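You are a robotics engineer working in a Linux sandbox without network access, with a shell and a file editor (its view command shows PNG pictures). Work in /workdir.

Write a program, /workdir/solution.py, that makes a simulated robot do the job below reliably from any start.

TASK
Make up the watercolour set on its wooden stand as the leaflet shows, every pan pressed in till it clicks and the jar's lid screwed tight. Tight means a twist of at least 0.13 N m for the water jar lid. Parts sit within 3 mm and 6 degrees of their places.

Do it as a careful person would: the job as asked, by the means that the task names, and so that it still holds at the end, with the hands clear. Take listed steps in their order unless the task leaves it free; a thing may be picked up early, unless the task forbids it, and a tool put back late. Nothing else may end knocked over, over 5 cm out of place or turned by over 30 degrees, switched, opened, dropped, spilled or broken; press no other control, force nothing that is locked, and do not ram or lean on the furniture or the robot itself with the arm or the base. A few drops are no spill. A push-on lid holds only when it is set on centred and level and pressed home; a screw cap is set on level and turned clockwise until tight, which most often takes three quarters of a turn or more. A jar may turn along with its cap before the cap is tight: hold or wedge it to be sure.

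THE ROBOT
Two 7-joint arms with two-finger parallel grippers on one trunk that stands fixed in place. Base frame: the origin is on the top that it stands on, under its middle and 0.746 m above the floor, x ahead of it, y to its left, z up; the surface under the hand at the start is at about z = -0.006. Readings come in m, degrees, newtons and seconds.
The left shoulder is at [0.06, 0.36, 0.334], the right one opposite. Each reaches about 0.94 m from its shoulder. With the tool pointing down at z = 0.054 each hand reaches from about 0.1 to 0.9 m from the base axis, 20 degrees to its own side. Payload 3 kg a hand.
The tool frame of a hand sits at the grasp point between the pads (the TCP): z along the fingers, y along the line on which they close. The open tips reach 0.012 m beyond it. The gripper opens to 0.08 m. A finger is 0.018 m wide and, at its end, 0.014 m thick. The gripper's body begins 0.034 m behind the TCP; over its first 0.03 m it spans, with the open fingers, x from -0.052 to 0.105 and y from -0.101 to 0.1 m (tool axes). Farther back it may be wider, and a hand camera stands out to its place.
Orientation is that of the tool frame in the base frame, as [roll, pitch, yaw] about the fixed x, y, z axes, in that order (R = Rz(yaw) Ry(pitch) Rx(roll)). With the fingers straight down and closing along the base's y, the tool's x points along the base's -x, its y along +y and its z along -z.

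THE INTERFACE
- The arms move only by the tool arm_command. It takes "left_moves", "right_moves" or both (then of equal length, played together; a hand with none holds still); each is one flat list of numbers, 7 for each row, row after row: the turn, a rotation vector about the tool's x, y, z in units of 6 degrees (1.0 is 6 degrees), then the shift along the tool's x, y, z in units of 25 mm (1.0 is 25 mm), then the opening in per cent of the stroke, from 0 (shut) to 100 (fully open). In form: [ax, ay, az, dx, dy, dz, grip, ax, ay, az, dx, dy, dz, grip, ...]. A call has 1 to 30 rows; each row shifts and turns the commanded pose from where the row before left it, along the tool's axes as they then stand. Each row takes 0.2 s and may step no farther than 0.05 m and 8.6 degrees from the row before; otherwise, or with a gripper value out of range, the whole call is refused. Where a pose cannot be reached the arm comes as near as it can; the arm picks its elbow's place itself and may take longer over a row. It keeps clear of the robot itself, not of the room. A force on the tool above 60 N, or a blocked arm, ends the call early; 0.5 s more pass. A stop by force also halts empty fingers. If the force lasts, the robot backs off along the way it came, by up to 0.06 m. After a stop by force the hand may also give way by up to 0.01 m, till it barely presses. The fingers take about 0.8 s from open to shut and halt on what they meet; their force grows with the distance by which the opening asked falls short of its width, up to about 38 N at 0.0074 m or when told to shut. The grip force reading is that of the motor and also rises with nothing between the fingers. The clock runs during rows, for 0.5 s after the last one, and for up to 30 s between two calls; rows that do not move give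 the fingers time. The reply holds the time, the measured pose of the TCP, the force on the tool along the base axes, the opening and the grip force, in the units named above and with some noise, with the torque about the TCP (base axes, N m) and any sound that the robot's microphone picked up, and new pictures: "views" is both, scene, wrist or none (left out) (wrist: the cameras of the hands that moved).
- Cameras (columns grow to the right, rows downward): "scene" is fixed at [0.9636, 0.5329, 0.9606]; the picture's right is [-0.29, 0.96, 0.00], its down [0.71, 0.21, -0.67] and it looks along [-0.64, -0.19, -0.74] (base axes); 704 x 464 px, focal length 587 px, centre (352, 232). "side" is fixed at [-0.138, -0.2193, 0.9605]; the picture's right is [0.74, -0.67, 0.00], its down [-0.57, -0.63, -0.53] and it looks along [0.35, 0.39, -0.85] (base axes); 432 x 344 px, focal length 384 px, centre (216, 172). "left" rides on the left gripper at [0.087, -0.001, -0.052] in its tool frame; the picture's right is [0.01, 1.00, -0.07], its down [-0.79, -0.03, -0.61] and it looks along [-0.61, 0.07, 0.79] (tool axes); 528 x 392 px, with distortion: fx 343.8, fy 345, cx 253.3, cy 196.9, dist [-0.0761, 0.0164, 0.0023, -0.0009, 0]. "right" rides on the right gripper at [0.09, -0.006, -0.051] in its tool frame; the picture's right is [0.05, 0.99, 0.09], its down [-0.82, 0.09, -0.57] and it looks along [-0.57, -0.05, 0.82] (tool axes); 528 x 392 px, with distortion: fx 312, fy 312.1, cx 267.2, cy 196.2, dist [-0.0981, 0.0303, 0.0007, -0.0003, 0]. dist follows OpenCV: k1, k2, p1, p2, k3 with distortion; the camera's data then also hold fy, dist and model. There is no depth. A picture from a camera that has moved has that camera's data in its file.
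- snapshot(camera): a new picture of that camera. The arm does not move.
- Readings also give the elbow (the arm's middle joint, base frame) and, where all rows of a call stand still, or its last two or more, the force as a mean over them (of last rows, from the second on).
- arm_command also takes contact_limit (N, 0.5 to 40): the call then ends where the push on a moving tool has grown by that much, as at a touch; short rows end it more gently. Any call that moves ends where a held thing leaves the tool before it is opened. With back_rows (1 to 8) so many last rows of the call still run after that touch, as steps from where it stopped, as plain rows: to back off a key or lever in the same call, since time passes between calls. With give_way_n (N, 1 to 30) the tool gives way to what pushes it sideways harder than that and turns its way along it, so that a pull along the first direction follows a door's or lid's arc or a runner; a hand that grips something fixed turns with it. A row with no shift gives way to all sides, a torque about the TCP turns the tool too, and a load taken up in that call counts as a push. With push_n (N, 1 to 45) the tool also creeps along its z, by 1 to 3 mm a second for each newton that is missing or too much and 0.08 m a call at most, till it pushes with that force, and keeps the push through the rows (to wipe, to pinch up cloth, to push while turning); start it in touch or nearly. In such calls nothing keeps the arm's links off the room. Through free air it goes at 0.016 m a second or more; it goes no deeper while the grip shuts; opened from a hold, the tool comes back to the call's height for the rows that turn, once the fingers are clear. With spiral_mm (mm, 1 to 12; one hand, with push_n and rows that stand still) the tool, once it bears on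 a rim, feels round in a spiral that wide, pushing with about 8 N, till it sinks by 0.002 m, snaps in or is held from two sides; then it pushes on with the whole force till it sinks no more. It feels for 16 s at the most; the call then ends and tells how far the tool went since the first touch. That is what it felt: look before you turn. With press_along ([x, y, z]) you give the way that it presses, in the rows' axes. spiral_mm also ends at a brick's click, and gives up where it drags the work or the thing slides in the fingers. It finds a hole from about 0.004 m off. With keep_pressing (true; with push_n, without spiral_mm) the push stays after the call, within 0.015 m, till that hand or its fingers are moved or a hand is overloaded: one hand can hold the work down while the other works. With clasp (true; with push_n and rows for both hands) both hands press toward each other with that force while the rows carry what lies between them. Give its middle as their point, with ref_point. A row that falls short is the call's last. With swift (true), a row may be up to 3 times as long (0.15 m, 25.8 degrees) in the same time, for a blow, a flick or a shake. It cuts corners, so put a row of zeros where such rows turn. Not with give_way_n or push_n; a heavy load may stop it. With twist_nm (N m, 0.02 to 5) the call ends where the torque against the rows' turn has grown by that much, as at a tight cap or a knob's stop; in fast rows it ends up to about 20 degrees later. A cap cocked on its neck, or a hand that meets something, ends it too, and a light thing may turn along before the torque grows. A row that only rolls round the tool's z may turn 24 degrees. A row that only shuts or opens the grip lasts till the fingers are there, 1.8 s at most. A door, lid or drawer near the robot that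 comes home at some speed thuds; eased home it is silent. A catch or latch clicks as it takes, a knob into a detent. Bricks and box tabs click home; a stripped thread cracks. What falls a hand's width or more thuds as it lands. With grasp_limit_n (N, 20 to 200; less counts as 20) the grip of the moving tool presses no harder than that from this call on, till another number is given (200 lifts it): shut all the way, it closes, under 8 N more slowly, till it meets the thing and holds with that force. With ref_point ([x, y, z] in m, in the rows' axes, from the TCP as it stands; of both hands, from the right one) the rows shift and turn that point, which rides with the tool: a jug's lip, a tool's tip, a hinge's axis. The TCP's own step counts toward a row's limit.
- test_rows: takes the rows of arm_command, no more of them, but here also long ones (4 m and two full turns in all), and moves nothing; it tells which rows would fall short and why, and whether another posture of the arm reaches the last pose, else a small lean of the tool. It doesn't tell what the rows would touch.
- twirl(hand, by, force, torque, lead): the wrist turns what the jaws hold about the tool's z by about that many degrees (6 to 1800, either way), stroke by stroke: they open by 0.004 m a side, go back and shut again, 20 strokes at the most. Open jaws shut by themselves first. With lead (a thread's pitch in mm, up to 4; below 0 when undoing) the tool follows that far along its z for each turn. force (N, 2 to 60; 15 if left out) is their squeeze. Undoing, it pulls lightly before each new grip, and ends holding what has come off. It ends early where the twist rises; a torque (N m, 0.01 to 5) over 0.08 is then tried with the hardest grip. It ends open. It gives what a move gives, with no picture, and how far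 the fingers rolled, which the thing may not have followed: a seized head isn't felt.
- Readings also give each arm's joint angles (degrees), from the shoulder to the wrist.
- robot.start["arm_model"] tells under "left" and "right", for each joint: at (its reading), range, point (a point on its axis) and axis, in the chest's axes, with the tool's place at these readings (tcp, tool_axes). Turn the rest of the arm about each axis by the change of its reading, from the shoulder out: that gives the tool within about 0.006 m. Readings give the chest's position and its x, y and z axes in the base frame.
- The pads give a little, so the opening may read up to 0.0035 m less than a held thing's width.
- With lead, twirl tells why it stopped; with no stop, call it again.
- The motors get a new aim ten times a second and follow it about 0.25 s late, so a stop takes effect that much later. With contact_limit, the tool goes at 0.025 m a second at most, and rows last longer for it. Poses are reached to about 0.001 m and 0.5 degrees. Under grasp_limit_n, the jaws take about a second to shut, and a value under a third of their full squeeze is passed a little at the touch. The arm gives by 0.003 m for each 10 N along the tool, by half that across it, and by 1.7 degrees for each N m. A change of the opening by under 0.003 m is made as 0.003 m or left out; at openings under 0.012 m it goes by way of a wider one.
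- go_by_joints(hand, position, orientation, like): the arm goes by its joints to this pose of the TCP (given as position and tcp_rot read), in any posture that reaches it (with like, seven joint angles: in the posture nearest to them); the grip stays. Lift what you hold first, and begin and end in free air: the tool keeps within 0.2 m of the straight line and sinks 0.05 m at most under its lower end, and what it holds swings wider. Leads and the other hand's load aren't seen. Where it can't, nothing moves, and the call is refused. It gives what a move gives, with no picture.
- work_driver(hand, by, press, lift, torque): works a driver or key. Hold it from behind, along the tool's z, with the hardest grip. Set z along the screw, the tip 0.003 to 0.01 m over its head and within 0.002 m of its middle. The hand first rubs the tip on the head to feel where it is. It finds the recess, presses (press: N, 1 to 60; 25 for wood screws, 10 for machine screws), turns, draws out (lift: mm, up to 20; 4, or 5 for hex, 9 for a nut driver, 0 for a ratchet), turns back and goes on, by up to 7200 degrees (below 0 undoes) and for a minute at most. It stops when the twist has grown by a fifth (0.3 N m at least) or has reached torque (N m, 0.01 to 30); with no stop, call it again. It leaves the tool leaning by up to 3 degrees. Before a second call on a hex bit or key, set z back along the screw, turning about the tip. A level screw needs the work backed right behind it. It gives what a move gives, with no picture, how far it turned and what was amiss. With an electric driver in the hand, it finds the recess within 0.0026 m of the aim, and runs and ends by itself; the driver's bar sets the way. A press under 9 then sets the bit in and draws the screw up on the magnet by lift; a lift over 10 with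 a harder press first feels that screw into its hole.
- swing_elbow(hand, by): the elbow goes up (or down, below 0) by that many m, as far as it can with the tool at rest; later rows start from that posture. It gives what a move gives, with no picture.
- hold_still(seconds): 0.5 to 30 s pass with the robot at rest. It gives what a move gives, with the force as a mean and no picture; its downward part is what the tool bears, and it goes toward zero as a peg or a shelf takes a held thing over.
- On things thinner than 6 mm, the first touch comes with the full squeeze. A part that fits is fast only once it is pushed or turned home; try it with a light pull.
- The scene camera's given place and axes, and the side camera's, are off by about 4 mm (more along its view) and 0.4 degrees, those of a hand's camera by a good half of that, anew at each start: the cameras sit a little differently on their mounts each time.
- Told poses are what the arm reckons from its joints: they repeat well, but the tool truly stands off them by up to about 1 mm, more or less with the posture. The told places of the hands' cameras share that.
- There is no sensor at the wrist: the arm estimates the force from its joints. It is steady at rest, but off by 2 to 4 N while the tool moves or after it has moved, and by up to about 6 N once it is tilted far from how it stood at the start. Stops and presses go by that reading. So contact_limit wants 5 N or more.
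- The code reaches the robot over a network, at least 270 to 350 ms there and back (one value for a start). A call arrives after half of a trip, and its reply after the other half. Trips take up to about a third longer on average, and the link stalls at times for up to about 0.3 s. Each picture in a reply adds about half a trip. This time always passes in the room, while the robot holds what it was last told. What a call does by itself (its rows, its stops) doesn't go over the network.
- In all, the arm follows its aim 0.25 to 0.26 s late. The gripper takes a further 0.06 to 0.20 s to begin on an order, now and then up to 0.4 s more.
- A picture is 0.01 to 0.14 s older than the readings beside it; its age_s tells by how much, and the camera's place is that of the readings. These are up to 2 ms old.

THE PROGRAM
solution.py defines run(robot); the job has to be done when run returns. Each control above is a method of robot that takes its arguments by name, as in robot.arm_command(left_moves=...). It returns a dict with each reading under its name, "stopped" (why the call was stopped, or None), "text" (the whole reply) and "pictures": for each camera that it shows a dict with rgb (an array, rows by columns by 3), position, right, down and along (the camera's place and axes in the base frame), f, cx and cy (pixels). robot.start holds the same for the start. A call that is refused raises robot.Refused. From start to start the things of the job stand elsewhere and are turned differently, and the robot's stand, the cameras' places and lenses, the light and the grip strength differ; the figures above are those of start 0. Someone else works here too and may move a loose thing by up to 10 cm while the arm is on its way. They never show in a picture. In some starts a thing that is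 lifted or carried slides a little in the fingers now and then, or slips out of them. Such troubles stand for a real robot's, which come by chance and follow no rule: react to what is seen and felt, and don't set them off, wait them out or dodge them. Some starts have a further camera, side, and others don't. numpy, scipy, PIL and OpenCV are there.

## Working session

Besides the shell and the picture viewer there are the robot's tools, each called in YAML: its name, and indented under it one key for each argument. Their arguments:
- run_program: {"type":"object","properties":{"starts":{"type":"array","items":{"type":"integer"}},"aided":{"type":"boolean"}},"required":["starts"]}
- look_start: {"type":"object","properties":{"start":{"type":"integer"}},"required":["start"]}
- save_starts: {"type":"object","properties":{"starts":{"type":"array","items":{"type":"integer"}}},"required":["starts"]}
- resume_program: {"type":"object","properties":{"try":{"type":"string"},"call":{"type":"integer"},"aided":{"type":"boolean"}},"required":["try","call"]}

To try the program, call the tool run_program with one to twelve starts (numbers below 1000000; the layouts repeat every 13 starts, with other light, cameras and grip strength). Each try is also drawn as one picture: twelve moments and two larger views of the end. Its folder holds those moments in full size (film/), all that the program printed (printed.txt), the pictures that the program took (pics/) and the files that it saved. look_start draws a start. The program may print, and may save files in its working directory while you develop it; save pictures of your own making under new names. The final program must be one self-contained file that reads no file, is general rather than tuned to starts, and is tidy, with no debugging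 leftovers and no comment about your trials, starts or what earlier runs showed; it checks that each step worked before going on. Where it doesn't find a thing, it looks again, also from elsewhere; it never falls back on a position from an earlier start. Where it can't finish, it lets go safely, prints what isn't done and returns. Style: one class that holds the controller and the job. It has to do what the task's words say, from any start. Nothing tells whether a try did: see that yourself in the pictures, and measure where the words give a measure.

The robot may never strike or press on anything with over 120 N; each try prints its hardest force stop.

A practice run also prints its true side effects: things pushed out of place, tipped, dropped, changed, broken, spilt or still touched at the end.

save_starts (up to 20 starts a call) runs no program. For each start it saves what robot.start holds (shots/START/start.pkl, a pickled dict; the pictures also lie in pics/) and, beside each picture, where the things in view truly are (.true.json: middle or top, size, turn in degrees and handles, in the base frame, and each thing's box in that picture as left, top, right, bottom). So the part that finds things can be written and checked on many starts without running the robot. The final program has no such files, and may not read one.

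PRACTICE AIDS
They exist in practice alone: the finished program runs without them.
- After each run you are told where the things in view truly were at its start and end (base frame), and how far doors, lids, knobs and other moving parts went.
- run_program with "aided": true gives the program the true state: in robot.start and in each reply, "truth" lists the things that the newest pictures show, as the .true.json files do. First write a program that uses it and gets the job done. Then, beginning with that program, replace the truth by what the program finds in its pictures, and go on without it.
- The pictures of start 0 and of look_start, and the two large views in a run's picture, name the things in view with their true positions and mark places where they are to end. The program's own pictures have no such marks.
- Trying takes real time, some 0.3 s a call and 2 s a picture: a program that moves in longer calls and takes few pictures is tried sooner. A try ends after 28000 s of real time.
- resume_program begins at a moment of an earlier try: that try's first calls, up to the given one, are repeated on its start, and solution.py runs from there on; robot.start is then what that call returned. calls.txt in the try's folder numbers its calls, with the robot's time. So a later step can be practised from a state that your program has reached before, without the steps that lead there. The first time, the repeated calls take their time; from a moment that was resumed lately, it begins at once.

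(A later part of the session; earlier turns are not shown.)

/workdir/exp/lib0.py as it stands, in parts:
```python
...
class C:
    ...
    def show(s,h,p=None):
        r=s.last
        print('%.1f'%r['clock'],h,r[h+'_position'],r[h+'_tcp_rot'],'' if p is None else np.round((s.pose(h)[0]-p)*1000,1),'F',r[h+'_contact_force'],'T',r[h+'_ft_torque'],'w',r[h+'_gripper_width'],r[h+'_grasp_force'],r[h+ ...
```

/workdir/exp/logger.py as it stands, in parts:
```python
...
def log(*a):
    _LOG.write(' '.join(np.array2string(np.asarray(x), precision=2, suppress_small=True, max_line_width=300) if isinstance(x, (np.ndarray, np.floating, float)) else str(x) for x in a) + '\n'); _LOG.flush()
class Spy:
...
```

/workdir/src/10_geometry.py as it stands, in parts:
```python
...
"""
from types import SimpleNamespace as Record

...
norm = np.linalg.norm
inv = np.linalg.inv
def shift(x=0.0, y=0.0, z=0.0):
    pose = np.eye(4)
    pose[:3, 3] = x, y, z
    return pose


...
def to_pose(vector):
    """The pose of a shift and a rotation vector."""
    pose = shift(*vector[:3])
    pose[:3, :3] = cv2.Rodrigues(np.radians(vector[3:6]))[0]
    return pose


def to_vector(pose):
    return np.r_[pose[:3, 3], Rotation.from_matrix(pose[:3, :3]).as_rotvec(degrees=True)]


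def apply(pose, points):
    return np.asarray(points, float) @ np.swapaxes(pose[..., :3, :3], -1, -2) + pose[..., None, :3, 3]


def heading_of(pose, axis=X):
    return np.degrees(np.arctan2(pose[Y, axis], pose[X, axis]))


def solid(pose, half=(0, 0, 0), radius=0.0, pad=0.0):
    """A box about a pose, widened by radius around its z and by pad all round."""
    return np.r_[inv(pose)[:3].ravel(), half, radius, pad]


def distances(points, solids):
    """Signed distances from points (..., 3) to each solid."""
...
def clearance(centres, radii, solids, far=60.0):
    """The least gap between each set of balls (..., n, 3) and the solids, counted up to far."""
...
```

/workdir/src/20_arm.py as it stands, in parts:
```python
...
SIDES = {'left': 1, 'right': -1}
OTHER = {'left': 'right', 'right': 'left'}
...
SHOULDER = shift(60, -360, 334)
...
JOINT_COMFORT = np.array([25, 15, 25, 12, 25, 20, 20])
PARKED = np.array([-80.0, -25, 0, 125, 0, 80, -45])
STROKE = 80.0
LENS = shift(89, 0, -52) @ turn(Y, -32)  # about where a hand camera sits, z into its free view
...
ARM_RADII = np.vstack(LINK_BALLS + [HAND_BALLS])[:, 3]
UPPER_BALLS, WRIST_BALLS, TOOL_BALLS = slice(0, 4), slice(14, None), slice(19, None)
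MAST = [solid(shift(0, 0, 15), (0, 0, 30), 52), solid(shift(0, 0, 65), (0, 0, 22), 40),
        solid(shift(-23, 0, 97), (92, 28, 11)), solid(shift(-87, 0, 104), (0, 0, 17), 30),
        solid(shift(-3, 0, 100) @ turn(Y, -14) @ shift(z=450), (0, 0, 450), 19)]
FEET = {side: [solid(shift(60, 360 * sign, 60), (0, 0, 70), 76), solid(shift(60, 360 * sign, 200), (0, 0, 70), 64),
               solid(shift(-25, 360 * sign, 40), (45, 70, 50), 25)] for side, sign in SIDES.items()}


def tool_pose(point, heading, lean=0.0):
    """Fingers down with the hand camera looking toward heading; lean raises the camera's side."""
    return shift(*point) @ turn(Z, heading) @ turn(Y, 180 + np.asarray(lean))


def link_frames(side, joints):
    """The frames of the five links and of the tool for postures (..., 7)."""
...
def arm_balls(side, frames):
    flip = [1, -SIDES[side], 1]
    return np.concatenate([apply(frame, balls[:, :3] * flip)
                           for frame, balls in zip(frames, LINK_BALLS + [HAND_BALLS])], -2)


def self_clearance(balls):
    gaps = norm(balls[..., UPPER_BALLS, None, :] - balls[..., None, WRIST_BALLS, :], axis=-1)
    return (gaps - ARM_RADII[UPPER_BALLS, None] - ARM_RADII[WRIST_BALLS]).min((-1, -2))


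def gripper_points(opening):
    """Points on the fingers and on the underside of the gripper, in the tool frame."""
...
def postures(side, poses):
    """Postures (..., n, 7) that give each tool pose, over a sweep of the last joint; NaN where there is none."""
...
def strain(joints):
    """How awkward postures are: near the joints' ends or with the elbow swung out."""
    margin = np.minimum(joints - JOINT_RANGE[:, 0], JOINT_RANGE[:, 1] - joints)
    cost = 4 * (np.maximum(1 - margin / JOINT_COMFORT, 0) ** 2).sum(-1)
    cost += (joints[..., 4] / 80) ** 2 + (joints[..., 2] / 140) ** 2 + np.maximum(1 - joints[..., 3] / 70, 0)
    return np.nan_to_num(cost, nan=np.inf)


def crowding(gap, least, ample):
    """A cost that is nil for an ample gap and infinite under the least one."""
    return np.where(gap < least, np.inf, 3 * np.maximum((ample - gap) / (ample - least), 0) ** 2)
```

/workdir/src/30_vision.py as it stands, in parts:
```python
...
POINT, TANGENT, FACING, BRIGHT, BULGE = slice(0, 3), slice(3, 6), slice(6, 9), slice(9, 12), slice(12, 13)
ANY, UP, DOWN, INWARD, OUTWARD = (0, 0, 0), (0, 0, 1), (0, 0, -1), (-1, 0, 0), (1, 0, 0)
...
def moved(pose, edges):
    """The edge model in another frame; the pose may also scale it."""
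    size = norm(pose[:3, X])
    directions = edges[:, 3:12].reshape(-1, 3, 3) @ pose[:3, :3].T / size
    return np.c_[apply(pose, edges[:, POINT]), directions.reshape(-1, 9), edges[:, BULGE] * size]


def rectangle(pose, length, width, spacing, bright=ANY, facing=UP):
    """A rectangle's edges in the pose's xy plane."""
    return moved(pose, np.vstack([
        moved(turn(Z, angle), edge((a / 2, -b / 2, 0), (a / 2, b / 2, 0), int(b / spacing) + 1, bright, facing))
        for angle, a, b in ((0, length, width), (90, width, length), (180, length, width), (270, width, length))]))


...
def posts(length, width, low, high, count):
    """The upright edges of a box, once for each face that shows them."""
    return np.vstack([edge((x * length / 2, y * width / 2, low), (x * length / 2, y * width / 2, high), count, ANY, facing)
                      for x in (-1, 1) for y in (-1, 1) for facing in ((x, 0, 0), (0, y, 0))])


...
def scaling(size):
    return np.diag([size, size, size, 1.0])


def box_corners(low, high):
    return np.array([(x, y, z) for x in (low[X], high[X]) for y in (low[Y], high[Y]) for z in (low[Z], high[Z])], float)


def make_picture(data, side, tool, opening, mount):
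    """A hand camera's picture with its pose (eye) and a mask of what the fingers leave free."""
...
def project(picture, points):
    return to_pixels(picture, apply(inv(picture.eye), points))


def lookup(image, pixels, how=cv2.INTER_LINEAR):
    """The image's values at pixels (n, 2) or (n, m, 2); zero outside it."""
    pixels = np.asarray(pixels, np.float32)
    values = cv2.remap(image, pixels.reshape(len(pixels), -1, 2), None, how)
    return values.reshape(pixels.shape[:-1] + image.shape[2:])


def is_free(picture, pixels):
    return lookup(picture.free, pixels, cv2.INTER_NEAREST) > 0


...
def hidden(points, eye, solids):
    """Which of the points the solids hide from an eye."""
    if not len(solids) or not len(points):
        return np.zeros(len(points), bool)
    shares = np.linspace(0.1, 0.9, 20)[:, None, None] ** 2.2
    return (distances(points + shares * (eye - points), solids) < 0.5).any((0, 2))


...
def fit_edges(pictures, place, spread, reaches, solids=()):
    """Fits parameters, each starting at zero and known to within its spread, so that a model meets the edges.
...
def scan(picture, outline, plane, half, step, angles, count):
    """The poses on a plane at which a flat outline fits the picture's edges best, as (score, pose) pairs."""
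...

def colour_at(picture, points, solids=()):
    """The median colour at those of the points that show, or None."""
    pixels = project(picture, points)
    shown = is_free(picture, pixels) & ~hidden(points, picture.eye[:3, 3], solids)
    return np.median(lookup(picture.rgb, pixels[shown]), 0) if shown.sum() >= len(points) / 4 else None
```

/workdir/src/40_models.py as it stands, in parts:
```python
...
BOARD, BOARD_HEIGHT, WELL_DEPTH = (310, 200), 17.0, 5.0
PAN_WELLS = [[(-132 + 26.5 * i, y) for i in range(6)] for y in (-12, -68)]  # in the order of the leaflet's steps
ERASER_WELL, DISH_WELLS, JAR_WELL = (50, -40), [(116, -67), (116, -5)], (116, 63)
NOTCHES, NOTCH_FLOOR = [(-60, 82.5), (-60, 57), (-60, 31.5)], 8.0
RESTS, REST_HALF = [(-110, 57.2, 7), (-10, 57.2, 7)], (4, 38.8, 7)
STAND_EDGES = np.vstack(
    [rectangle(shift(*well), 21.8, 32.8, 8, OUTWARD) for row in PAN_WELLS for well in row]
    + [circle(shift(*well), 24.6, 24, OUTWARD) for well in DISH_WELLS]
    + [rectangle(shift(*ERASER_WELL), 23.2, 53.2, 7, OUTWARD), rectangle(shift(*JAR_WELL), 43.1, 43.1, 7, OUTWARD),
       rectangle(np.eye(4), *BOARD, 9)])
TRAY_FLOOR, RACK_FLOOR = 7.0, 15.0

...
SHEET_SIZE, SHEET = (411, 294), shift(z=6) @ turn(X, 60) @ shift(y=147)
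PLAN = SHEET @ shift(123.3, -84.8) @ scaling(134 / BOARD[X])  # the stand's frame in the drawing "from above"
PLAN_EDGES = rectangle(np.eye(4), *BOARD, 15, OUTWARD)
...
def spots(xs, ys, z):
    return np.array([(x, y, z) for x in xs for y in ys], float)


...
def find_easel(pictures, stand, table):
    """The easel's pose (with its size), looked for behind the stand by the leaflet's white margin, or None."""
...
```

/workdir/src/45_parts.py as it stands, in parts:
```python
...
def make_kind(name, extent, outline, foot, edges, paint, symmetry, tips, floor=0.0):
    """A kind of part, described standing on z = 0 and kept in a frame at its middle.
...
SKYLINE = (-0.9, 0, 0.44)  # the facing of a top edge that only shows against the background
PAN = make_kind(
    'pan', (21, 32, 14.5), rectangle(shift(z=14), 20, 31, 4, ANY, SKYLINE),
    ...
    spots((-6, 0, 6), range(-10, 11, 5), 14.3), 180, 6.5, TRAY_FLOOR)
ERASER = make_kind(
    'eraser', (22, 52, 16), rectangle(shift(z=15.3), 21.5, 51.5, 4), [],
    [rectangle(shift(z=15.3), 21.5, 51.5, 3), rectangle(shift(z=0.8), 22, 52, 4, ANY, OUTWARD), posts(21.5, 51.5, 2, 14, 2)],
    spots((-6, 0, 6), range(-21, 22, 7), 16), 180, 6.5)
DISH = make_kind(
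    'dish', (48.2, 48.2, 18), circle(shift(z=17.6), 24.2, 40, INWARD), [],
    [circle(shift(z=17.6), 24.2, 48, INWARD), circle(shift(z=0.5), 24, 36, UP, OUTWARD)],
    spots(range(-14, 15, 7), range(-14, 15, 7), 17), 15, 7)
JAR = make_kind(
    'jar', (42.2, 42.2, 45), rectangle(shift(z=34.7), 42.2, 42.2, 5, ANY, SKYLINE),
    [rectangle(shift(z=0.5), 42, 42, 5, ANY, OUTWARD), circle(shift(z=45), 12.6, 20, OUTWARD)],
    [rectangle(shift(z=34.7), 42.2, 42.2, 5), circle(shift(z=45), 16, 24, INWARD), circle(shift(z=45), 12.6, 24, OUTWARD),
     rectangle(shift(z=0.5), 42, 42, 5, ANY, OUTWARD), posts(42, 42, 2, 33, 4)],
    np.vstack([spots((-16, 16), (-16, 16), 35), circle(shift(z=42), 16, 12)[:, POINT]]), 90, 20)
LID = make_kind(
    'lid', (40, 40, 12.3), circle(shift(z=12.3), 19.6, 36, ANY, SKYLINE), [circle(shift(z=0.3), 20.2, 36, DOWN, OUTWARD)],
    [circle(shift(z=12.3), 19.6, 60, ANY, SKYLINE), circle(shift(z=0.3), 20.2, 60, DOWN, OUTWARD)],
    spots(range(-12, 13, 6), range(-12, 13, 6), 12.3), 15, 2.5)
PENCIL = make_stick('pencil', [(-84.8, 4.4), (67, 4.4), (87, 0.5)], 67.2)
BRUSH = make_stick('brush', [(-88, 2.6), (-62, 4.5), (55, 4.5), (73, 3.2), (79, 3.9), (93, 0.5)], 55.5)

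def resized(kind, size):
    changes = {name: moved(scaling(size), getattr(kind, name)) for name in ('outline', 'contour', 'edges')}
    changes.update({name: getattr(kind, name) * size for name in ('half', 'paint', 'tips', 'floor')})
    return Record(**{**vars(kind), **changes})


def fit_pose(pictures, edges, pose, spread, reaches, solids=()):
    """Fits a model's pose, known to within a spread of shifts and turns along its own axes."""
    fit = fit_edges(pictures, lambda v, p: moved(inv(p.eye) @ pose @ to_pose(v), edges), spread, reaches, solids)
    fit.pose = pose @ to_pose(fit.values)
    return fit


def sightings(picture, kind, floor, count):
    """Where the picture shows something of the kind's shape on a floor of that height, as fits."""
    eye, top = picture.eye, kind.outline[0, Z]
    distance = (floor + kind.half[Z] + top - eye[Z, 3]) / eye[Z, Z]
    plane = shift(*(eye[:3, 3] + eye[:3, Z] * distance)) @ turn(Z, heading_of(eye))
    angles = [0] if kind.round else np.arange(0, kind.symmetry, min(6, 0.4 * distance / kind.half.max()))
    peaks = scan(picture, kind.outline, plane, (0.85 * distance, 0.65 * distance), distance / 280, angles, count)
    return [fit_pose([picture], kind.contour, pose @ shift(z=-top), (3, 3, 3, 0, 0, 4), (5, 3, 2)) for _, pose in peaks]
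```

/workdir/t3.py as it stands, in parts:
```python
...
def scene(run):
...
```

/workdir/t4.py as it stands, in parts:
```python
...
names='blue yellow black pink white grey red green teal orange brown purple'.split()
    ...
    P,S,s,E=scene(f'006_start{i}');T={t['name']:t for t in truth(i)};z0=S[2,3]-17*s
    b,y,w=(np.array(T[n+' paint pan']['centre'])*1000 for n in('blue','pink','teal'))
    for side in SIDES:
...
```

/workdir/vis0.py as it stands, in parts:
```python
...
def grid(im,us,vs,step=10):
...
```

View /workdir/v/a.png

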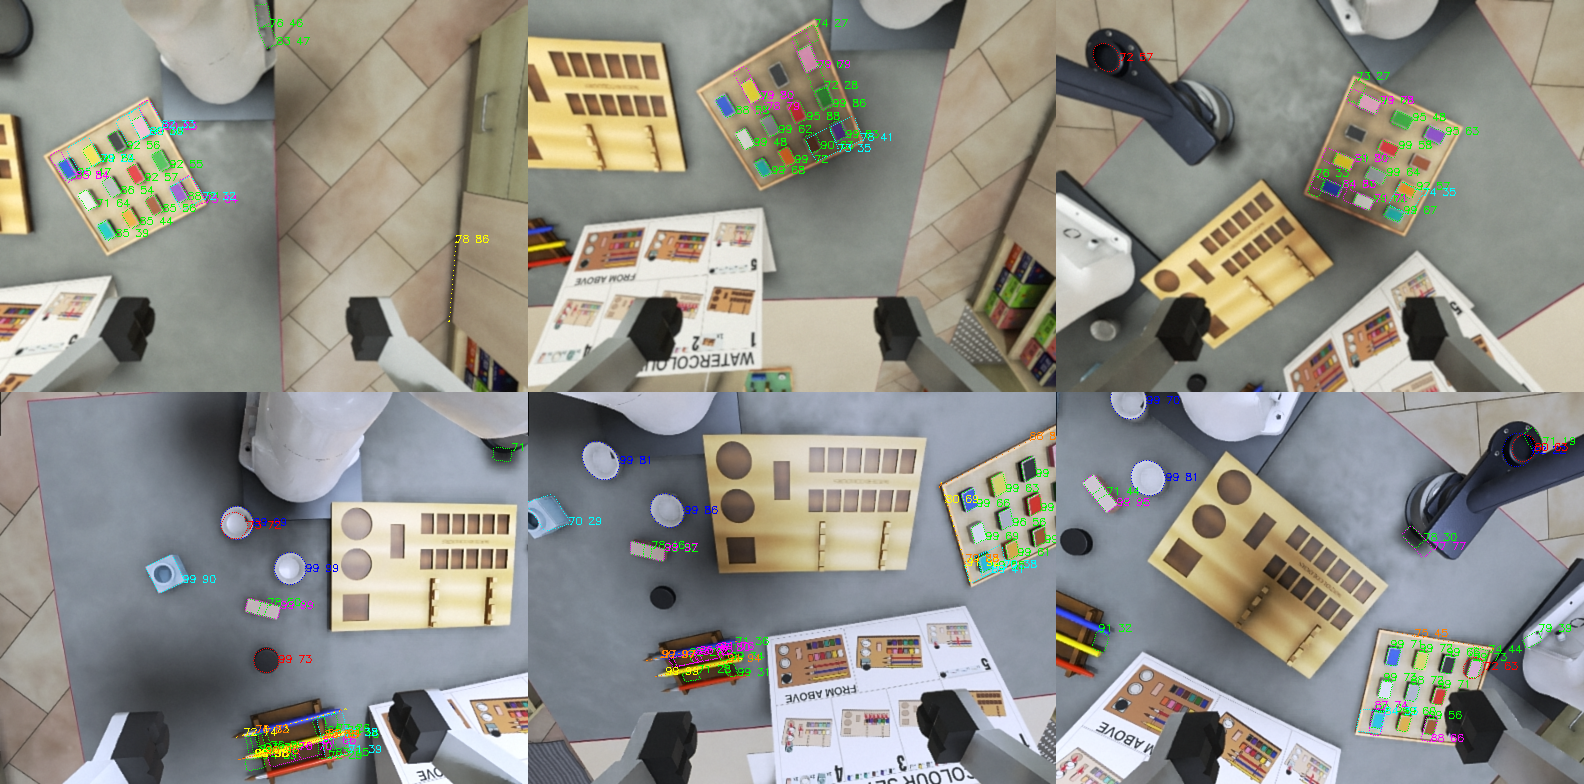

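```bash
cd /workdir && python - <<'E'
s=open('t4.py').read()
s=s.replace("    b,y,w=(np.array(T[n+' paint pan']['centre'])*1000 for n in('blue','pink','teal'))","    ks=[k for k,n in enumerate(names) if n+' paint pan' in T];G,res=np.linalg.lstsq([[1,k%4,k//4] for k in ks],[np.array(T[names[k]+' paint pan']['centre'])*1000 for k in ks])[:2];b,y,w=G[0],G[0]+3*G[1],G[0]+2*G[2];print(res)")
open('t4.py','w').write(s)
E
python t4.py
```

```text
[0.   0.54 0.  ]
0 left table [107.42 107.94 114.45] [0.98 0.98 1.04] paper [1.03 0.97 0.99]
0 right table [134.05 143.39 142.57] [0.96 1.02 1.02] paper
[0.   0.38 0.  ]
2 left table [101.51 114.17 121.74] [0.9  1.02 1.08] paper [0.95 1.02 1.03]
2 right table [ 95.44 100.81 113.99] [0.92 0.97 1.1 ] paper [0.97 0.99 1.04]
[0.38 0.51 0.  ]
5 left table [141.9  147.25 139.44] [0.99 1.03 0.98] paper [1.01 1.01 0.98]
5 right table [136.48 144.79 157.02] [0.93 0.99 1.07] paper [0.95 0.98 1.07]
[0.19 0.19 0.  ]
8 left table [125.   122.81 121.1 ] [1.02 1.   0.98] paper [1.04 0.97 0.98]
8 right table [131.13 128.07 118.  ] [1.04 1.02 0.94] paper [1.06 1.   0.94]
blue [ 70. 103. 219.] 14
yellow [243. 224.  77.] 13
black [65. 66. 68.] 13
pink [247. 186. 218.] 12
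white [241. 236. 232.] 15
grey [189. 186. 194.] 14
red [219.  66.  68.] 13
green [ 73. 182.  85.] 10
teal [ 55. 195. 202.] 15
orange [240. 172.  73.] 15
brown [153.  91.  63.] 13
purple [151.  89. 200.] 11
block eraser [221. 200. 188.] 13
mixing dish [211. 205. 207.] 12
yellow sketching pencil [238. 210.  29.] 17
blue wash brush [ 48.  67. 170.] 17
red round brush [180.  43.  46.] 15
square water jar [184. 198. 204.] 7
```

View /workdir/v/a.png

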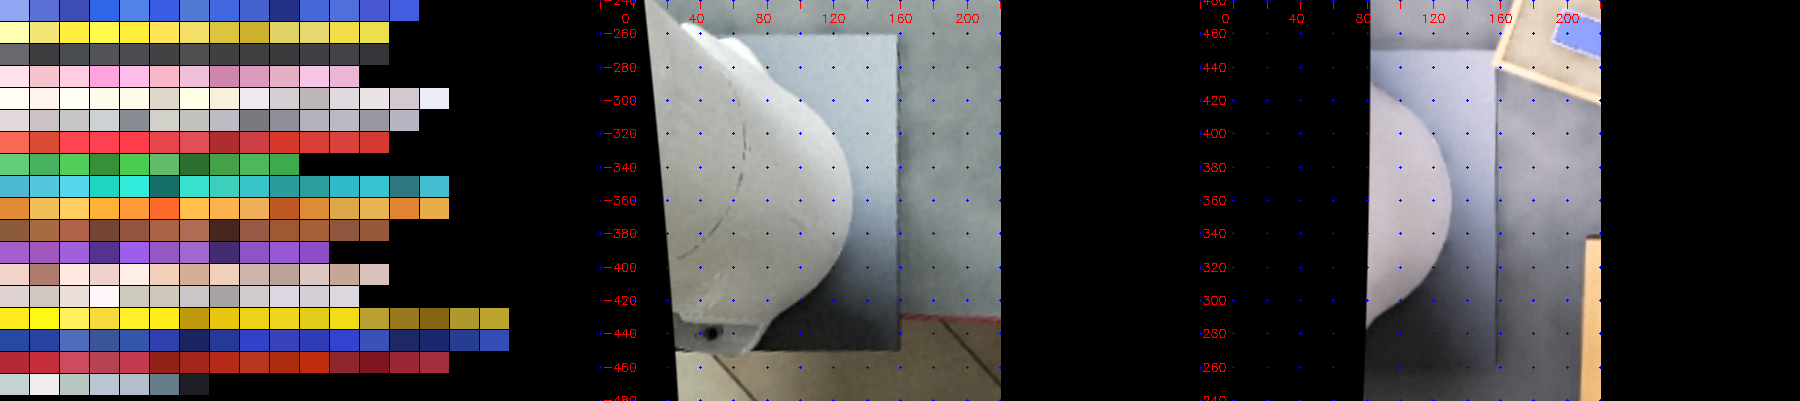

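```bash
cd /workdir
cat > build.py <<'E'
import glob,sys
final='final' in sys.argv
s=''.join(open(f).read() for f in sorted(glob.glob('src/*.py')))
if final: s=''.join(l for l in s.splitlines(True) if '#D' not in l)
else: s+='\n'+open('exp/logger.py').read()+'\n'+open('exp/'+(sys.argv[1] if len(sys.argv)>1 else 'full')+'.py').read()
compile(s,'solution.py','exec');open('solution.py','w').write(s);print(len(s.splitlines()),'lines')
E
python - <<'E'
s=open('src/20_arm.py').read()
s=s.replace("PARKED = np.array([-80.0, -25, 0, 125, 0, 80, -45])","PARKED = np.array([-60.0, -38, 0, 128, 0, 90, -45])")
s=s.replace("""def tool_pose(""","""PLATES = [solid(shift(25, 355 * sign, -20), (135, 96, 20)) for sign in SIDES.values()]


def tool_pose(""").replace("SIDES.items()}\n\n\nPLATES","SIDES.items()}\nPLATES")
open('src/20_arm.py','w').write(s)
s=open('src/45_parts.py').read()
a=s.index("PAN = make_kind(");b=s.index("ERASER = make")
s=s[:a]+'''PAN_SHELL = [rectangle(shift(z=13.6), 21.3, 32.4, 2.5, INWARD), rectangle(shift(z=0.8), 21, 32, 4, ANY, OUTWARD),
             posts(21, 32, 2, 12, 2)]
PAN_PAINT = [rectangle(shift(z=14.2), 18.6, 29.8, 4, OUTWARD, (0.7, 0, 0.7)),
             rectangle(shift(z=5.3), 21.3, 32.4, 4, DOWN, OUTWARD)]
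PAN, WHITE_PAN = (make_kind(
    'pan', (21, 32, 14.5), rectangle(shift(z=14), 20, 31, 4, ANY, SKYLINE),
    [rectangle(shift(z=5.3), 21.3, 32.4, 4, ANY, OUTWARD)], edges,
    spots((-6, 0, 6), range(-10, 11, 5), 14.3), 180, 6.5, TRAY_FLOOR) for edges in (PAN_SHELL + PAN_PAINT, PAN_SHELL))
'''+s[b:]
s=s.replace('''def resized(''','''PAN_COLOURS = {
    'white': (205, 204, 198), 'yellow': (205, 185, 25), 'orange': (215, 105, 25), 'red': (175, 28, 32),
    'pink': (212, 130, 170), 'green': (35, 135, 48), 'blue': (30, 55, 165), 'grey': (130, 130, 136),
    'purple': (98, 45, 150), 'brown': (105, 58, 35), 'teal': (20, 142, 142), 'black': (32, 32, 35)}
COLOURS = {**PAN_COLOURS, 'pale pink': (205, 172, 165), 'light blue': (145, 180, 195)}
STICKS = {'yellow': PENCIL, 'blue': BRUSH, 'red': BRUSH}


def resized(''').replace("55.5)\n\n\nPAN_COLOURS","55.5)\n\nPAN_COLOURS")
s=s.replace("def sightings(picture, kind, floor, count):","def sightings(picture, kind, floor, count, solids):").replace("(5, 3, 2)) for _, pose in peaks]","(5, 3, 2), solids)\n            for _, pose in peaks]")
s+='''def misfit(colours, name, light=1.0, doubt=0.35):
    """How unlike a paint most of the colours are, allowing for sheen and for a light that is only roughly known."""
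    if not len(colours):
        return np.inf
    gain, sheen = (grid.reshape(-1, 1) for grid in np.meshgrid(np.geomspace(0.25, 2.2, 36), np.linspace(0, 150, 13)))
    looks = np.minimum(np.hypot(gain * COLOURS[name], sheen), 255)
    costs = (((colours[:, None] - looks) / (6 + 0.05 * looks.max(1, keepdims=True))) ** 2).sum(2)
    costs += ((np.log(gain / light) / doubt) ** 2 + (sheen / gain / 50) ** 2).ravel()
    return np.percentile(costs.min(1), 70)


'''
open('src/45_parts.py','w').write(s)
s=open('src/30_vision.py').read()
s=s[:s.index("def colour_at")]+'''def colours_at(picture, points, solids=()):
    """The colours at those of the points that show."""
    pixels = project(picture, points)
    return lookup(picture.rgb, pixels)[is_free(picture, pixels) & ~hidden(points, picture.eye[:3, 3], solids)]


'''
s=s.replace('''    shares = np.linspace(0.1, 0.9, 20)[:, None, None] ** 2.2
    return (distances(points + shares * (eye - points), solids) < 0.5).any((0, 2))''','''    shares = np.linspace(0.1, 0.93, 28)[:, None, None] ** 2
    return (distances(points + shares * (eye - points), solids) < 0.5).any((0, 2))''')
open('src/30_vision.py','w').write(s)
E
cat > src/50_control.py <<'E'
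# ---------------------------------------------------------------- the job

HOVER = 100.0  # how far from a part the hand begins and ends its work on it
SURVEY = [(280, 430, 0, 25), (400, 200, 0, 5), (230, 70, -40, 20)]  # the left hand's first views: x, y, heading, lean
LIKE, SURE = 14.0, 0.5  # the greatest colour misfit and the least edge quality of a part that is recognised


def require(condition, trouble):
    if not condition:
        raise RuntimeError(trouble)


def backed(pose, way):
    """A tool pose drawn back by that way: first straight up, then along the fingers."""
    return shift(z=min(way, 20)) @ pose @ shift(z=min(20 - way, 0))


def viewing(target, distance, heading, lean):
    """The tool pose at which the hand camera looks at the target from that distance."""
    return tool_pose(target, heading, lean) @ shift(*-LENS[:3, 3] - distance * LENS[:3, Z])


class WatercolourJob:
    """Drives both arms, keeps track of the things on the table and does the job."""

    def __init__(self, robot):
        self.robot = robot
        self.state = dict(robot.start)
        self.sounds = []
        self.aim = {side: self.tool(side) for side in SIDES}  # the commanded poses, which rows start from
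        self.opening = {side: STROKE for side in SIDES}
        self.mount = {side: np.eye(4) for side in SIDES}  # corrections to the hand cameras' told places
        self.cast = {side: np.ones(3) for side in SIDES}  # how each hand camera shows grey
        self.side = 'left'  # the arm at work
        self.stand = self.size = self.table = self.easel = None
        self.parts = []
        self.held = self.hold = None  # the part in the fingers and its pose in the tool frame

    # ------------------------------------------------------------ controller

    def call(self, control, **arguments):
        reply = getattr(self.robot, control)(**arguments)
        self.state.update(reply)
        self.sounds.append(str(reply.get('heard')))
        return reply

    def tool(self, side=None):
        side = side or self.side
        pose = shift(*np.multiply(self.state[side + '_position'], 1000))
        pose[:3, :3] = Rotation.from_euler('xyz', self.state[side + '_tcp_rot'], degrees=True).as_matrix()
        return pose

    def joints(self, side):
        return np.array(self.state[side + '_joint angles'], float)

    def width(self):
        return 1000 * self.state[self.side + '_gripper_width']

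    def force(self):
        return np.array(self.state[self.side + '_contact_force'], float)

    def rows(self, goals, pace):
        """Rows that lead in straight lines through the goals, pace millimetres each at the most."""
        rows, here = [], self.aim[self.side]
        for goal in goals:
            start, way = here, to_vector(inv(here) @ goal)
            count = int(max(norm(way[:3]) / pace, norm(way[3:]) / 6)) + 1
            for i in range(1, count + 1):
                step = to_vector(inv(here) @ start @ to_pose(way * i / count))
                rows += [*step[3:] / 6, *step[:3] / 25, 100 * self.opening[self.side] / STROKE]
                here = here @ to_pose(step)
        return [float(number) for number in rows]

    def glide(self, *goals, pace=20.0, **options):
        """Moves the tool in straight lines through the goals; with none, it stands still for a row."""
        goals = goals or [self.aim[self.side]]
        rows = self.rows(goals, pace)
        for first in range(0, len(rows), 7 * 30):
            reply = self.call('arm_command', **{self.side + '_moves': rows[first:first + 7 * 30]}, **options)
            if reply['stopped']:
                break
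        self.aim[self.side] = self.tool() if reply['stopped'] else goals[-1]
        return reply

    def nudge(self, *goals, **options):
        """Glides through the goals, making up for how far the tool now stands off its commanded pose."""
        lag = inv(self.tool()) @ self.aim[self.side]
        return self.glide(*(goal @ lag for goal in goals), **options)

    def set_opening(self, opening):
        self.opening[self.side] = min(opening, STROKE)
        self.glide()

    def take_picture(self):
        data = self.glide(views='wrist')['pictures'][self.side]
        return make_picture(data, self.side, self.tool(), self.width(), self.mount[self.side])

    # ------------------------------------------------------------ keeping clear

    def fixtures(self):
        solids = MAST + FEET['left'] + FEET['right']
        return solids + self.easel_solids()

    def easel_solids(self):
        if self.easel is None:
            return []
        size = norm(self.easel[:3, X])
        return [solid(self.easel @ SHEET @ scaling(1 / size) @ shift(z=-40), (*np.multiply(SHEET_SIZE, size / 2) + 4, 40))]

    def things(self, but=None):
        """The stand and the parts as solids."""
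        solids = [solid(self.stand @ shift(z=-20), (*np.multiply(BOARD, self.size / 2), 20))]
        solids += [solid(self.stand @ shift(*np.multiply(rest, self.size)), np.multiply(REST_HALF, self.size)) for rest in RESTS]
        for part in self.parts:
            if part.found and part is not but:
                half = part.kind.half
                solids.append(solid(part.pose, (0, 0, half[Z]), half[X]) if part.kind.round else solid(part.pose, half))
        return solids

    def tall_things(self, side, other_posture):
        other = OTHER[side]
        balls = arm_balls(other, link_frames(other, other_posture))
        return (MAST + FEET[other] + self.easel_solids()
                + [solid(shift(*ball), pad=radius) for ball, radius in zip(balls, ARM_RADII)])

    def low_things(self):
        """A layer that holds everything on the table, and the easel too for as long as that is not found."""
        return [solid(np.eye(4), (3000, 3000, 310 if self.easel is None else self.table + 55))]

    def arm_gap(self, side, frames, tall):
        """The least gap between the arm in each posture and the robot or the room."""
        balls = arm_balls(side, frames)
        links = slice(UPPER_BALLS.stop, TOOL_BALLS.start)
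        return np.min([clearance(balls, ARM_RADII, tall), self_clearance(balls),
                       clearance(balls[..., WRIST_BALLS, :], ARM_RADII[WRIST_BALLS], FEET[side]),
                       clearance(balls[..., links, :], ARM_RADII[links], self.low_things())], 0)

    def best_postures(self, side, tracks):
        """For tracks of tool poses (n, k, 4, 4): the cost of each and the posture to begin it in."""
        options = postures(side, tracks)
        costs = strain(options).max(1) + np.nan_to_num(np.abs(options[:, 0] - self.joints(side)).max(-1)) / 400
        costs[costs > np.sort(costs, 1)[:, 23:24]] = np.inf
        track, option = np.nonzero(np.isfinite(costs))
        if len(track):
            gaps = self.arm_gap(side, link_frames(side, options[track, :, option]), self.tall_things(side, PARKED))
            costs[track, option] += crowding(gaps.min(1), 8, 45)
        return costs.min(1), options[np.arange(len(costs)), 0, costs.argmin(1)]

    def hand_points(self):
        """Points on the working hand and on what it holds, in the tool frame."""
        points = gripper_points(self.width())
        if self.held:
            points = np.vstack([points, apply(self.hold, box_corners(-self.held.kind.half, self.held.kind.half))])
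        return points

    def way_is_clear(self, start, end, tall):
        """Whether turning all joints evenly from one posture to the other keeps clear of everything."""
        share = np.linspace(0, 1, int(np.abs(end - start).max() / 3) + 3)[:, None]
        frames = link_frames(self.side, start + share * (end - start))
        path = frames[-1][:, :3, 3]
        if (norm(path - path[0] - share * (path[-1] - path[0]), axis=1).max() > 180
                or path[:, Z].min() < min(path[0, Z], path[-1, Z]) - 35):
            return False
        points = apply(frames[-1], self.hand_points())
        return all(gaps.min() >= min(25, gaps[0] - 2, gaps[-1] - 2) for gaps in (
            clearance(points, 0, self.low_things()), clearance(points, 0, tall + FEET[self.side]),
            self.arm_gap(self.side, frames, tall)))

    def route(self, goal, refused):
        """Postures that lead to the goal by clear joint moves, leaving out the refused moves."""
        side = self.side
        start, tall = self.joints(side), self.tall_things(side, self.joints(OTHER[side]))
        nodes = [start, goal]
        for share in (0, 0.5, 1):
            near = start + share * (goal - start)
            pose = link_frames(side, near)[-1]
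            aside = [shift(z=lift) @ pose for lift in (50, 120, 220, 330)] + [backed(pose, 90)]
            for options in postures(side, aside):
                costs = strain(options) + np.nan_to_num(np.abs(options - near).max(-1)) / 30
                if np.isfinite(costs.min()):
                    nodes.append(options[costs.argmin()])
        nodes += [(swing, lean, 0, bend, 0, 180 - lean - bend, roll) for swing in (-80, -40, 0, 35, 70)
                  for lean, bend in ((-30, 130), (5, 100)) for roll in (-160, -50, 60)]
        nodes = np.array(nodes, float)
        lengths = np.abs(nodes[:, None] - nodes).max(-1) + 60
        for end in refused:
            lengths[0, np.abs(nodes - end).max(-1) < 3] = 0
        clear = set()
        while True:
            before = dijkstra(lengths, indices=0, return_predecessors=True)[1]
            require(before[1] >= 0, 'the arm has no clear way')
            chain = [1]
            while chain[0] != 0:
                chain.insert(0, before[chain[0]])
            for a, b in zip(chain, chain[1:]):
                if (a, b) not in clear and not self.way_is_clear(nodes[a], nodes[b], tall):
                    lengths[a, b] = lengths[b, a] = 0
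                    break
                clear.add((a, b))
            else:
                return nodes[chain[1:]]

    def travel(self, goal):
        """Takes the arm to a posture through free air."""
        refused = []
        for _ in range(10):
            for stop in self.route(goal, refused):
                pose = link_frames(self.side, stop)[-1]
                angles = Rotation.from_matrix(pose[:3, :3]).as_euler('xyz', degrees=True)
                try:
                    reply = self.call('go_by_joints', hand=self.side, position=(pose[:3, 3] / 1000).tolist(),
                                      orientation=angles.tolist(), like=stop.tolist())
                except self.robot.Refused:
                    refused.append(stop)
                    break
                self.aim[self.side], refused = self.tool() if reply['stopped'] else pose, []
                require(not reply['stopped'], 'the arm was stopped on its way')
            else:
                return
        raise RuntimeError('the arm refuses the way')

    def use(self, side):
        """Makes this arm the one at work; the other one goes out of its way."""
        if side != self.side:
            self.travel(PARKED)
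            self.side = side

E
cat > src/60_looking.py <<'E'
    # ------------------------------------------------------------ looking

    def view(self, target, distance, sides=SIDES, headings=range(0, 360, 30), leans=(12, 0, 28, -15, 45, 65)):
        """A picture of the target from the handiest pose with a free line of sight, or None; earlier leans are preferred."""
        poses = np.array([viewing(target, distance, heading, lean) for lean in leans for heading in headings])
        around = target + spots((-25, 0, 25), (-25, 0, 25), 15)
        costs = np.repeat(0.4 * np.arange(len(leans)), len(headings))
        costs += [20 * hidden(around, (pose @ LENS)[:3, 3], self.fixtures()).mean() for pose in poses]
        costs += crowding(clearance(apply(poses, gripper_points(STROKE)), 0, self.fixtures() + self.low_things()), 15, 40)
        options = []
        for side in sides:
            efforts, starts = self.best_postures(side, poses[:, None])
            options += [(cost + 1.5 * (side != self.side), side, start) for cost, start in zip(costs + efforts, starts) if cost < 20]
        for _, side, posture in sorted(options, key=lambda option: option[0])[:4]:
            try:
                self.use(side)
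                self.travel(posture)
            except RuntimeError:
                continue
            self.opening[side] = STROKE
            return self.take_picture()
        log('NO VIEW', target, distance, len(options))  #D
        return None

    def survey(self):
        """Raises both hands and takes pictures of the table from high above."""
        for self.side in SIDES:
            self.glide(shift(z=max(400 - self.tool()[Z, 3], 0)) @ self.tool(), pace=40)
        self.use('left')
        pictures = [self.view(np.array([x, y * sign, 0]), 460 / np.cos(np.radians(32 - lean)), [side], [heading * sign], [lean])
                    for side, sign in SIDES.items() for x, y, heading, lean in SURVEY]
        return [picture for picture in pictures if picture]

    def look_around(self, middle, distance):
        """Yields pictures of the table, first of the middle and then ever farther from it."""
        places = spots(range(-100, 501, 200), range(-630, 631, 180), middle[Z])
        for target in [middle, *sorted(places, key=lambda place: norm(place - middle))]:
            picture = self.view(target, distance)
            if picture:
                yield picture

    def discover(self, finder, pictures, name):
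        """What the finder makes of the pictures, with more of them taken for as long as it finds nothing."""
        more = self.look_around(np.array([350.0, 0, 0]), 520)
        while (found := finder(pictures[-8:])) is None:
            new = list(islice(more, 3))
            require(new, f'the {name} is not to be seen')
            pictures += new
        return found

    def calibrate(self, pictures):
        """Fits the stand's pose and size together with how the hand cameras sit, and finds their colour casts."""
        def mount(values, side):
            return self.mount[side] @ to_pose(values[7:13] if side == 'left' else values[13:19])

        def place(values, picture):
            stand = shift(*values[19:] * SIDES[picture.side]) @ self.stand @ to_pose(values) @ scaling(self.size + values[6])
            return moved(inv(picture.told @ mount(values, picture.side)) @ stand, STAND_EDGES)

        spread = [5, 5, 5, 0, 0, 2, 0.02] + [2, 2, 2.5, 0.25, 0.25, 0.25] * 2 + [0.1] * 3
        fit = fit_edges(pictures, place, spread, (8, 4, 3, 2), self.things()[1:])
        self.stand, self.size = self.stand @ to_pose(fit.values), self.size + fit.values[6]
        self.table = self.stand[Z, 3] - BOARD_HEIGHT * self.size
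        self.mount = {side: mount(fit.values, side) for side in SIDES}
        for picture in pictures:
            picture.eye = picture.told @ self.mount[picture.side]
        bare = apply(self.stand, rectangle(shift(z=-BOARD_HEIGHT), *np.add(BOARD, 70), 10)[:, POINT])
        for side in SIDES:
            greys = np.vstack([np.ones((1, 3))] + [colours_at(p, bare) + 1 for p in pictures if p.side == side])
            self.cast[side] = np.median(greys / greys.mean(1, keepdims=True), 0) / TABLE_TINT
        log('calib', fit.quality, self.stand[:3, 3], heading_of(self.stand), round(self.size, 4), fit.values[19:], *[to_vector(m) for m in self.mount.values()], *self.cast.values())  #D
        return fit.quality

    def measure_stand(self):
        """Calibrates each hand's camera on the stand from close by."""
        pictures = []
        for side in (self.side, OTHER[self.side]):
            outward = heading_of(shift(*self.stand[:3, 3] - SHOULDER[:3, 3] * [1, -SIDES[side], 1]), 3)
            for x, distance, swing, lean in ((0, 260, 0, 25), (-50, 190, 75, 0), (50, 190, -75, 0)):
                headings = outward + swing * np.array([1.2, 1, 0.6])
                picture = self.view((self.stand @ shift(x, -25))[:3, 3], distance, [side], headings, (lean, 12, 35))
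                if picture:
                    before = self.stand
                    self.track_stand(picture)
                    pictures = pictures * bool(norm(to_vector(inv(before) @ self.stand)) < 8) + [picture]
        require(pictures and self.calibrate(pictures) > SURE, 'the stand cannot be measured')

    def track_stand(self, picture):
        """Brings the stand's pose, and that of the parts on it, up to date with a picture."""
        edges, solids = moved(scaling(self.size), STAND_EDGES), self.things()[1:]
        fit = fit_pose([picture], edges, self.stand, (3, 3, 0.4, 0, 0, 1), (10, 5, 3, 2), solids)
        log('  stand', fit.quality, fit.count, fit.values)  #D
        if fit.quality < SURE:
            plane = shift(*self.stand[:3, 3])
            angles = heading_of(self.stand) + np.arange(-45, 46, 1.5)
            fits = [fit_pose([picture], edges, pose, (3, 3, 0.4, 0, 0, 1), (10, 5, 3, 2))
                    for _, pose in scan(picture, edges[::2], plane, (140, 140), 2, angles, 4)]
            fit = max(fits + [fit], key=lambda fit: fit.quality * fit.count)
            log('  STAND AGAIN', fit.quality, fit.count, to_vector(inv(self.stand) @ fit.pose))  #D
        for part in self.parts:
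            if part.seated:
                part.pose = fit.pose @ inv(self.stand) @ part.pose
        self.stand = fit.pose

    def colours(self, picture, points, solids=()):
        return colours_at(picture, points, solids) / self.cast[picture.side]

    def read_leaflet(self):
        """Lists the parts in the order of the leaflet's steps, each with the seat that its plan gives it."""
        plan = self.easel @ PLAN
        wells = PAN_WELLS[0] + PAN_WELLS[1]
        for distance, swing in ((210, 0), (240, 25), (240, -25), (300, 0)):
            headings = heading_of(self.easel, Y) + swing + np.array([0, -12, 12])
            picture = self.view(plan[:3, 3], distance, SIDES, headings, (-10, -20, 0, 10))
            if not picture:
                continue
            fit = fit_pose([picture], PLAN_EDGES, plan, (8, 8, 5, 1, 1, 1), (10, 5, 3, 2))
            pans, pan_misfit = self.read_colours(picture, fit.pose, wells, spots((-4, 0, 4), (-8, 0, 8), 0), PAN_COLOURS)
            sticks, stick_misfit = self.read_colours(picture, fit.pose, NOTCHES, spots(range(-40, 41, 8), [0], 0), STICKS)
            log('leaflet', fit.quality, fit.values, pans, pan_misfit, sticks, stick_misfit)  #D
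            if fit.quality > SURE and max(pan_misfit, stick_misfit) < 2 * LIKE:
                break
        else:
            raise RuntimeError('the leaflet cannot be read')

        def add(kind, colour, place, floor=-WELL_DEPTH):
            kind = resized(kind, self.size)
            seat = shift(*np.multiply(place, self.size), floor * self.size + kind.half[Z])
            likely = self.stand @ (shift(-320) if kind.name == 'pan' else shift(290, -100))
            self.parts.append(Record(name=f'{colour} {kind.name}', kind=kind, colour=colour, seat=seat, pose=likely,
                                     found=False, seated=False, done=False, shunned=[]))

        for index in PAN_ORDER:
            add(WHITE_PAN if pans[index] == 'white' else PAN, pans[index], wells[index])
        add(ERASER, 'pale pink', ERASER_WELL)
        for well in DISH_WELLS:
            add(DISH, 'white', well)
        add(JAR, 'light blue', JAR_WELL)
        for colour, notch in zip(sticks, NOTCHES):
            add(STICKS[colour], colour, notch, NOTCH_FLOOR)
        add(LID, 'black', JAR_WELL, LID_FLOOR)

    def read_colours(self, picture, plan, places, patch, names):
        """Which of the colours the plan shows at each of the places, and the worst misfit."""
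        paper = self.colours(picture, apply(plan, rectangle(np.eye(4), *np.add(BOARD, 12), 20)[:, POINT]))
        light = np.median(np.append(paper, 200)) / 200
        costs = np.array([[min(misfit(self.colours(picture, apply(plan @ shift(*place), patch)), name, light, 0.2), 1e3)
                           for name in names] for place in places])
        rows, columns = linear_sum_assignment(costs)
        return [list(names)[column] for column in columns], costs[rows, columns].max()

    def misfits(self, parts, picture, pose, solids=()):
        """How unlike each of the parts' paint the picture is at that pose, going by the light on the floor around it."""
        kind = parts[0].kind
        ring = rectangle(shift(z=-kind.half[Z]), *2 * kind.half[:2] + 24, 8)[:, POINT]
        light = np.median(np.append(self.colours(picture, apply(pose, ring)).max(1), 130)) / 130
        paint = self.colours(picture, apply(pose, kind.paint), solids)
        return np.array([misfit(paint, part.colour, max(light, 0.2) ** 0.7) for part in parts])

    def leads(self, parts, picture):
        """What a picture shows that may be one of the parts, which are of one kind: fits with a cost for each part."""
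        kind, fixtures, things = parts[0].kind, self.fixtures(), self.things()
        alike = sum(part.kind.name == kind.name for part in self.parts)
        found = []
        for fit in sightings(picture, kind, self.table + kind.floor, 3 * alike + 8, fixtures):
            if fit.quality > SURE and fit.shown > 0.45 and distances(fit.pose[:3, 3], fixtures + things).min() > 0:
                misfits = self.misfits(parts, picture, fit.pose, fixtures)
                fit.costs = np.where(misfits < LIKE, misfits + 25 * (1 - fit.quality) + 10 * (1 - fit.shown), np.inf)
                found += [fit] * bool(np.isfinite(fit.costs).any())
        return found

    def follow_up(self, parts, pictures):
        """Takes close looks at what the pictures suggest, and shares out what is seen there among the parts."""
        leads = sorted((lead for picture in pictures for lead in self.leads(parts, picture)), key=lambda lead: lead.costs.min())
        seen, chosen, best = [], {}, np.full(len(parts), 40.0)
        for _ in range(6):
            leads = [lead for lead in leads if (lead.costs < best - 2).any()]
            if not leads:
                break
            first = target = leads[0].pose[:3, 3]
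            places = np.array([lead.pose[:3, 3] for lead in leads[:2 * len(parts) - 1]])
            for _ in range(2):
                target = places[norm(places - target, axis=1) < 130].mean(0)
            picture = self.view(target, 210 + 7 * len(parts) + parts[0].kind.half[X] / 2)
            leads = [lead for lead in leads if norm(lead.pose[:3, 3] - first) > 15]
            if not picture:
                continue
            for new in self.leads(parts, picture):
                rivals = [old for old in seen if norm((inv(old.pose) @ new.pose)[:2, 3] / parts[0].kind.half[:2]) < 1.6]
                if all(new.costs.min() < old.costs.min() for old in rivals):
                    seen = [old for old in seen if not any(old is rival for rival in rivals)] + [new]
            costs = np.minimum([fit.costs for fit in seen] + [np.full(len(parts), 40.0)] * len(parts), 100).T
            best = costs[linear_sum_assignment(costs)]
            chosen = {i: seen[k] for i, k in zip(*linear_sum_assignment(costs)) if k < len(seen)}
            leads = [lead for lead in leads if all(norm((inv(fit.pose) @ lead.pose)[:2, 3] / parts[0].kind.half[:2]) > 1.6
                                                   or fit.shown < 0.9 for fit in seen)]
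        for i, fit in chosen.items():
            parts[i].pose, parts[i].found = fit.pose, True
            log('found', parts[i].name, fit.pose[:3, 3], round(heading_of(fit.pose)), 'q', fit.quality, fit.shown, 'cost', fit.costs[i], np.sort(fit.costs)[:2])  #D

    def search(self, parts, pictures):
        """Finds parts of one kind in the pictures or, failing that, in more and more of them."""
        self.follow_up(parts, pictures)
        more = self.look_around(min(parts, key=lambda part: part.found).pose[:3, 3], 340)
        while missing := [part for part in parts if not part.found]:
            picture = next(more, None)
            require(picture, f'the {missing[0].name} is not to be seen')
            pictures.append(picture)
            self.follow_up(missing, [picture])

    def take_stock(self):
        """Finds the stand, the leaflet and all the parts."""
        pictures = self.survey()
        self.stand, self.size = self.discover(find_stand, pictures, 'stand')
        self.calibrate(pictures)
        self.easel = self.discover(lambda some: find_easel(some, self.stand, self.table), pictures, 'leaflet')
        log('easel', (inv(self.stand) @ self.easel)[:3, 3], heading_of(inv(self.stand) @ self.easel), norm(self.easel[:3, X]))  #D
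        self.measure_stand()
        self.read_leaflet()
        for picture in pictures:
            picture.eye = picture.told @ self.mount[picture.side]
        for name in ('pencil', 'brush', 'jar', 'dish', 'eraser', 'lid', 'pan'):
            self.search([part for part in self.parts if part.kind.name == name], pictures)

E
python - <<'E'
s=open('src/40_models.py').read()
s=s.replace("TRAY_FLOOR, RACK_FLOOR = 7.0, 15.0","TRAY_FLOOR, RACK_FLOOR, LID_FLOOR = 7.0, 15.0, 32.0\nTABLE_TINT = (0.97, 1.0, 1.03)")
s=s.replace("ERASER_WELL, DISH_WELLS, JAR_WELL =","PAN_ORDER = [1, 5, 0, 2, 3, 4, *range(6, 12)]  # the two by the rests are held by their long sides, so they go in first\nERASER_WELL, DISH_WELLS, JAR_WELL =")
open('src/40_models.py','w').write(s)
s=open('src/10_geometry.py').read()
s=s.replace("from types","from itertools import islice\nfrom types")
open('src/10_geometry.py','w').write(s)
E
cat >> exp/logger.py <<'E'
def dump(j, name='state.pkl'):
    with open(name, 'ab') as fh: pickle.dump(dict({k: v for k, v in vars(j).items() if k not in ('robot', 'state')}, n=j.robot.n, state={k: v for k, v in j.state.items() if k not in ('pictures', 'text')}), fh)
E
cat > exp/stock.py <<'E'
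def run(robot):
    j = WatercolourJob(Spy(robot))
    try: j.take_stock()
    except Exception: log(traceback.format_exc())
    dump(j)
E
python build.py stock
```

```text
1082 lines
```

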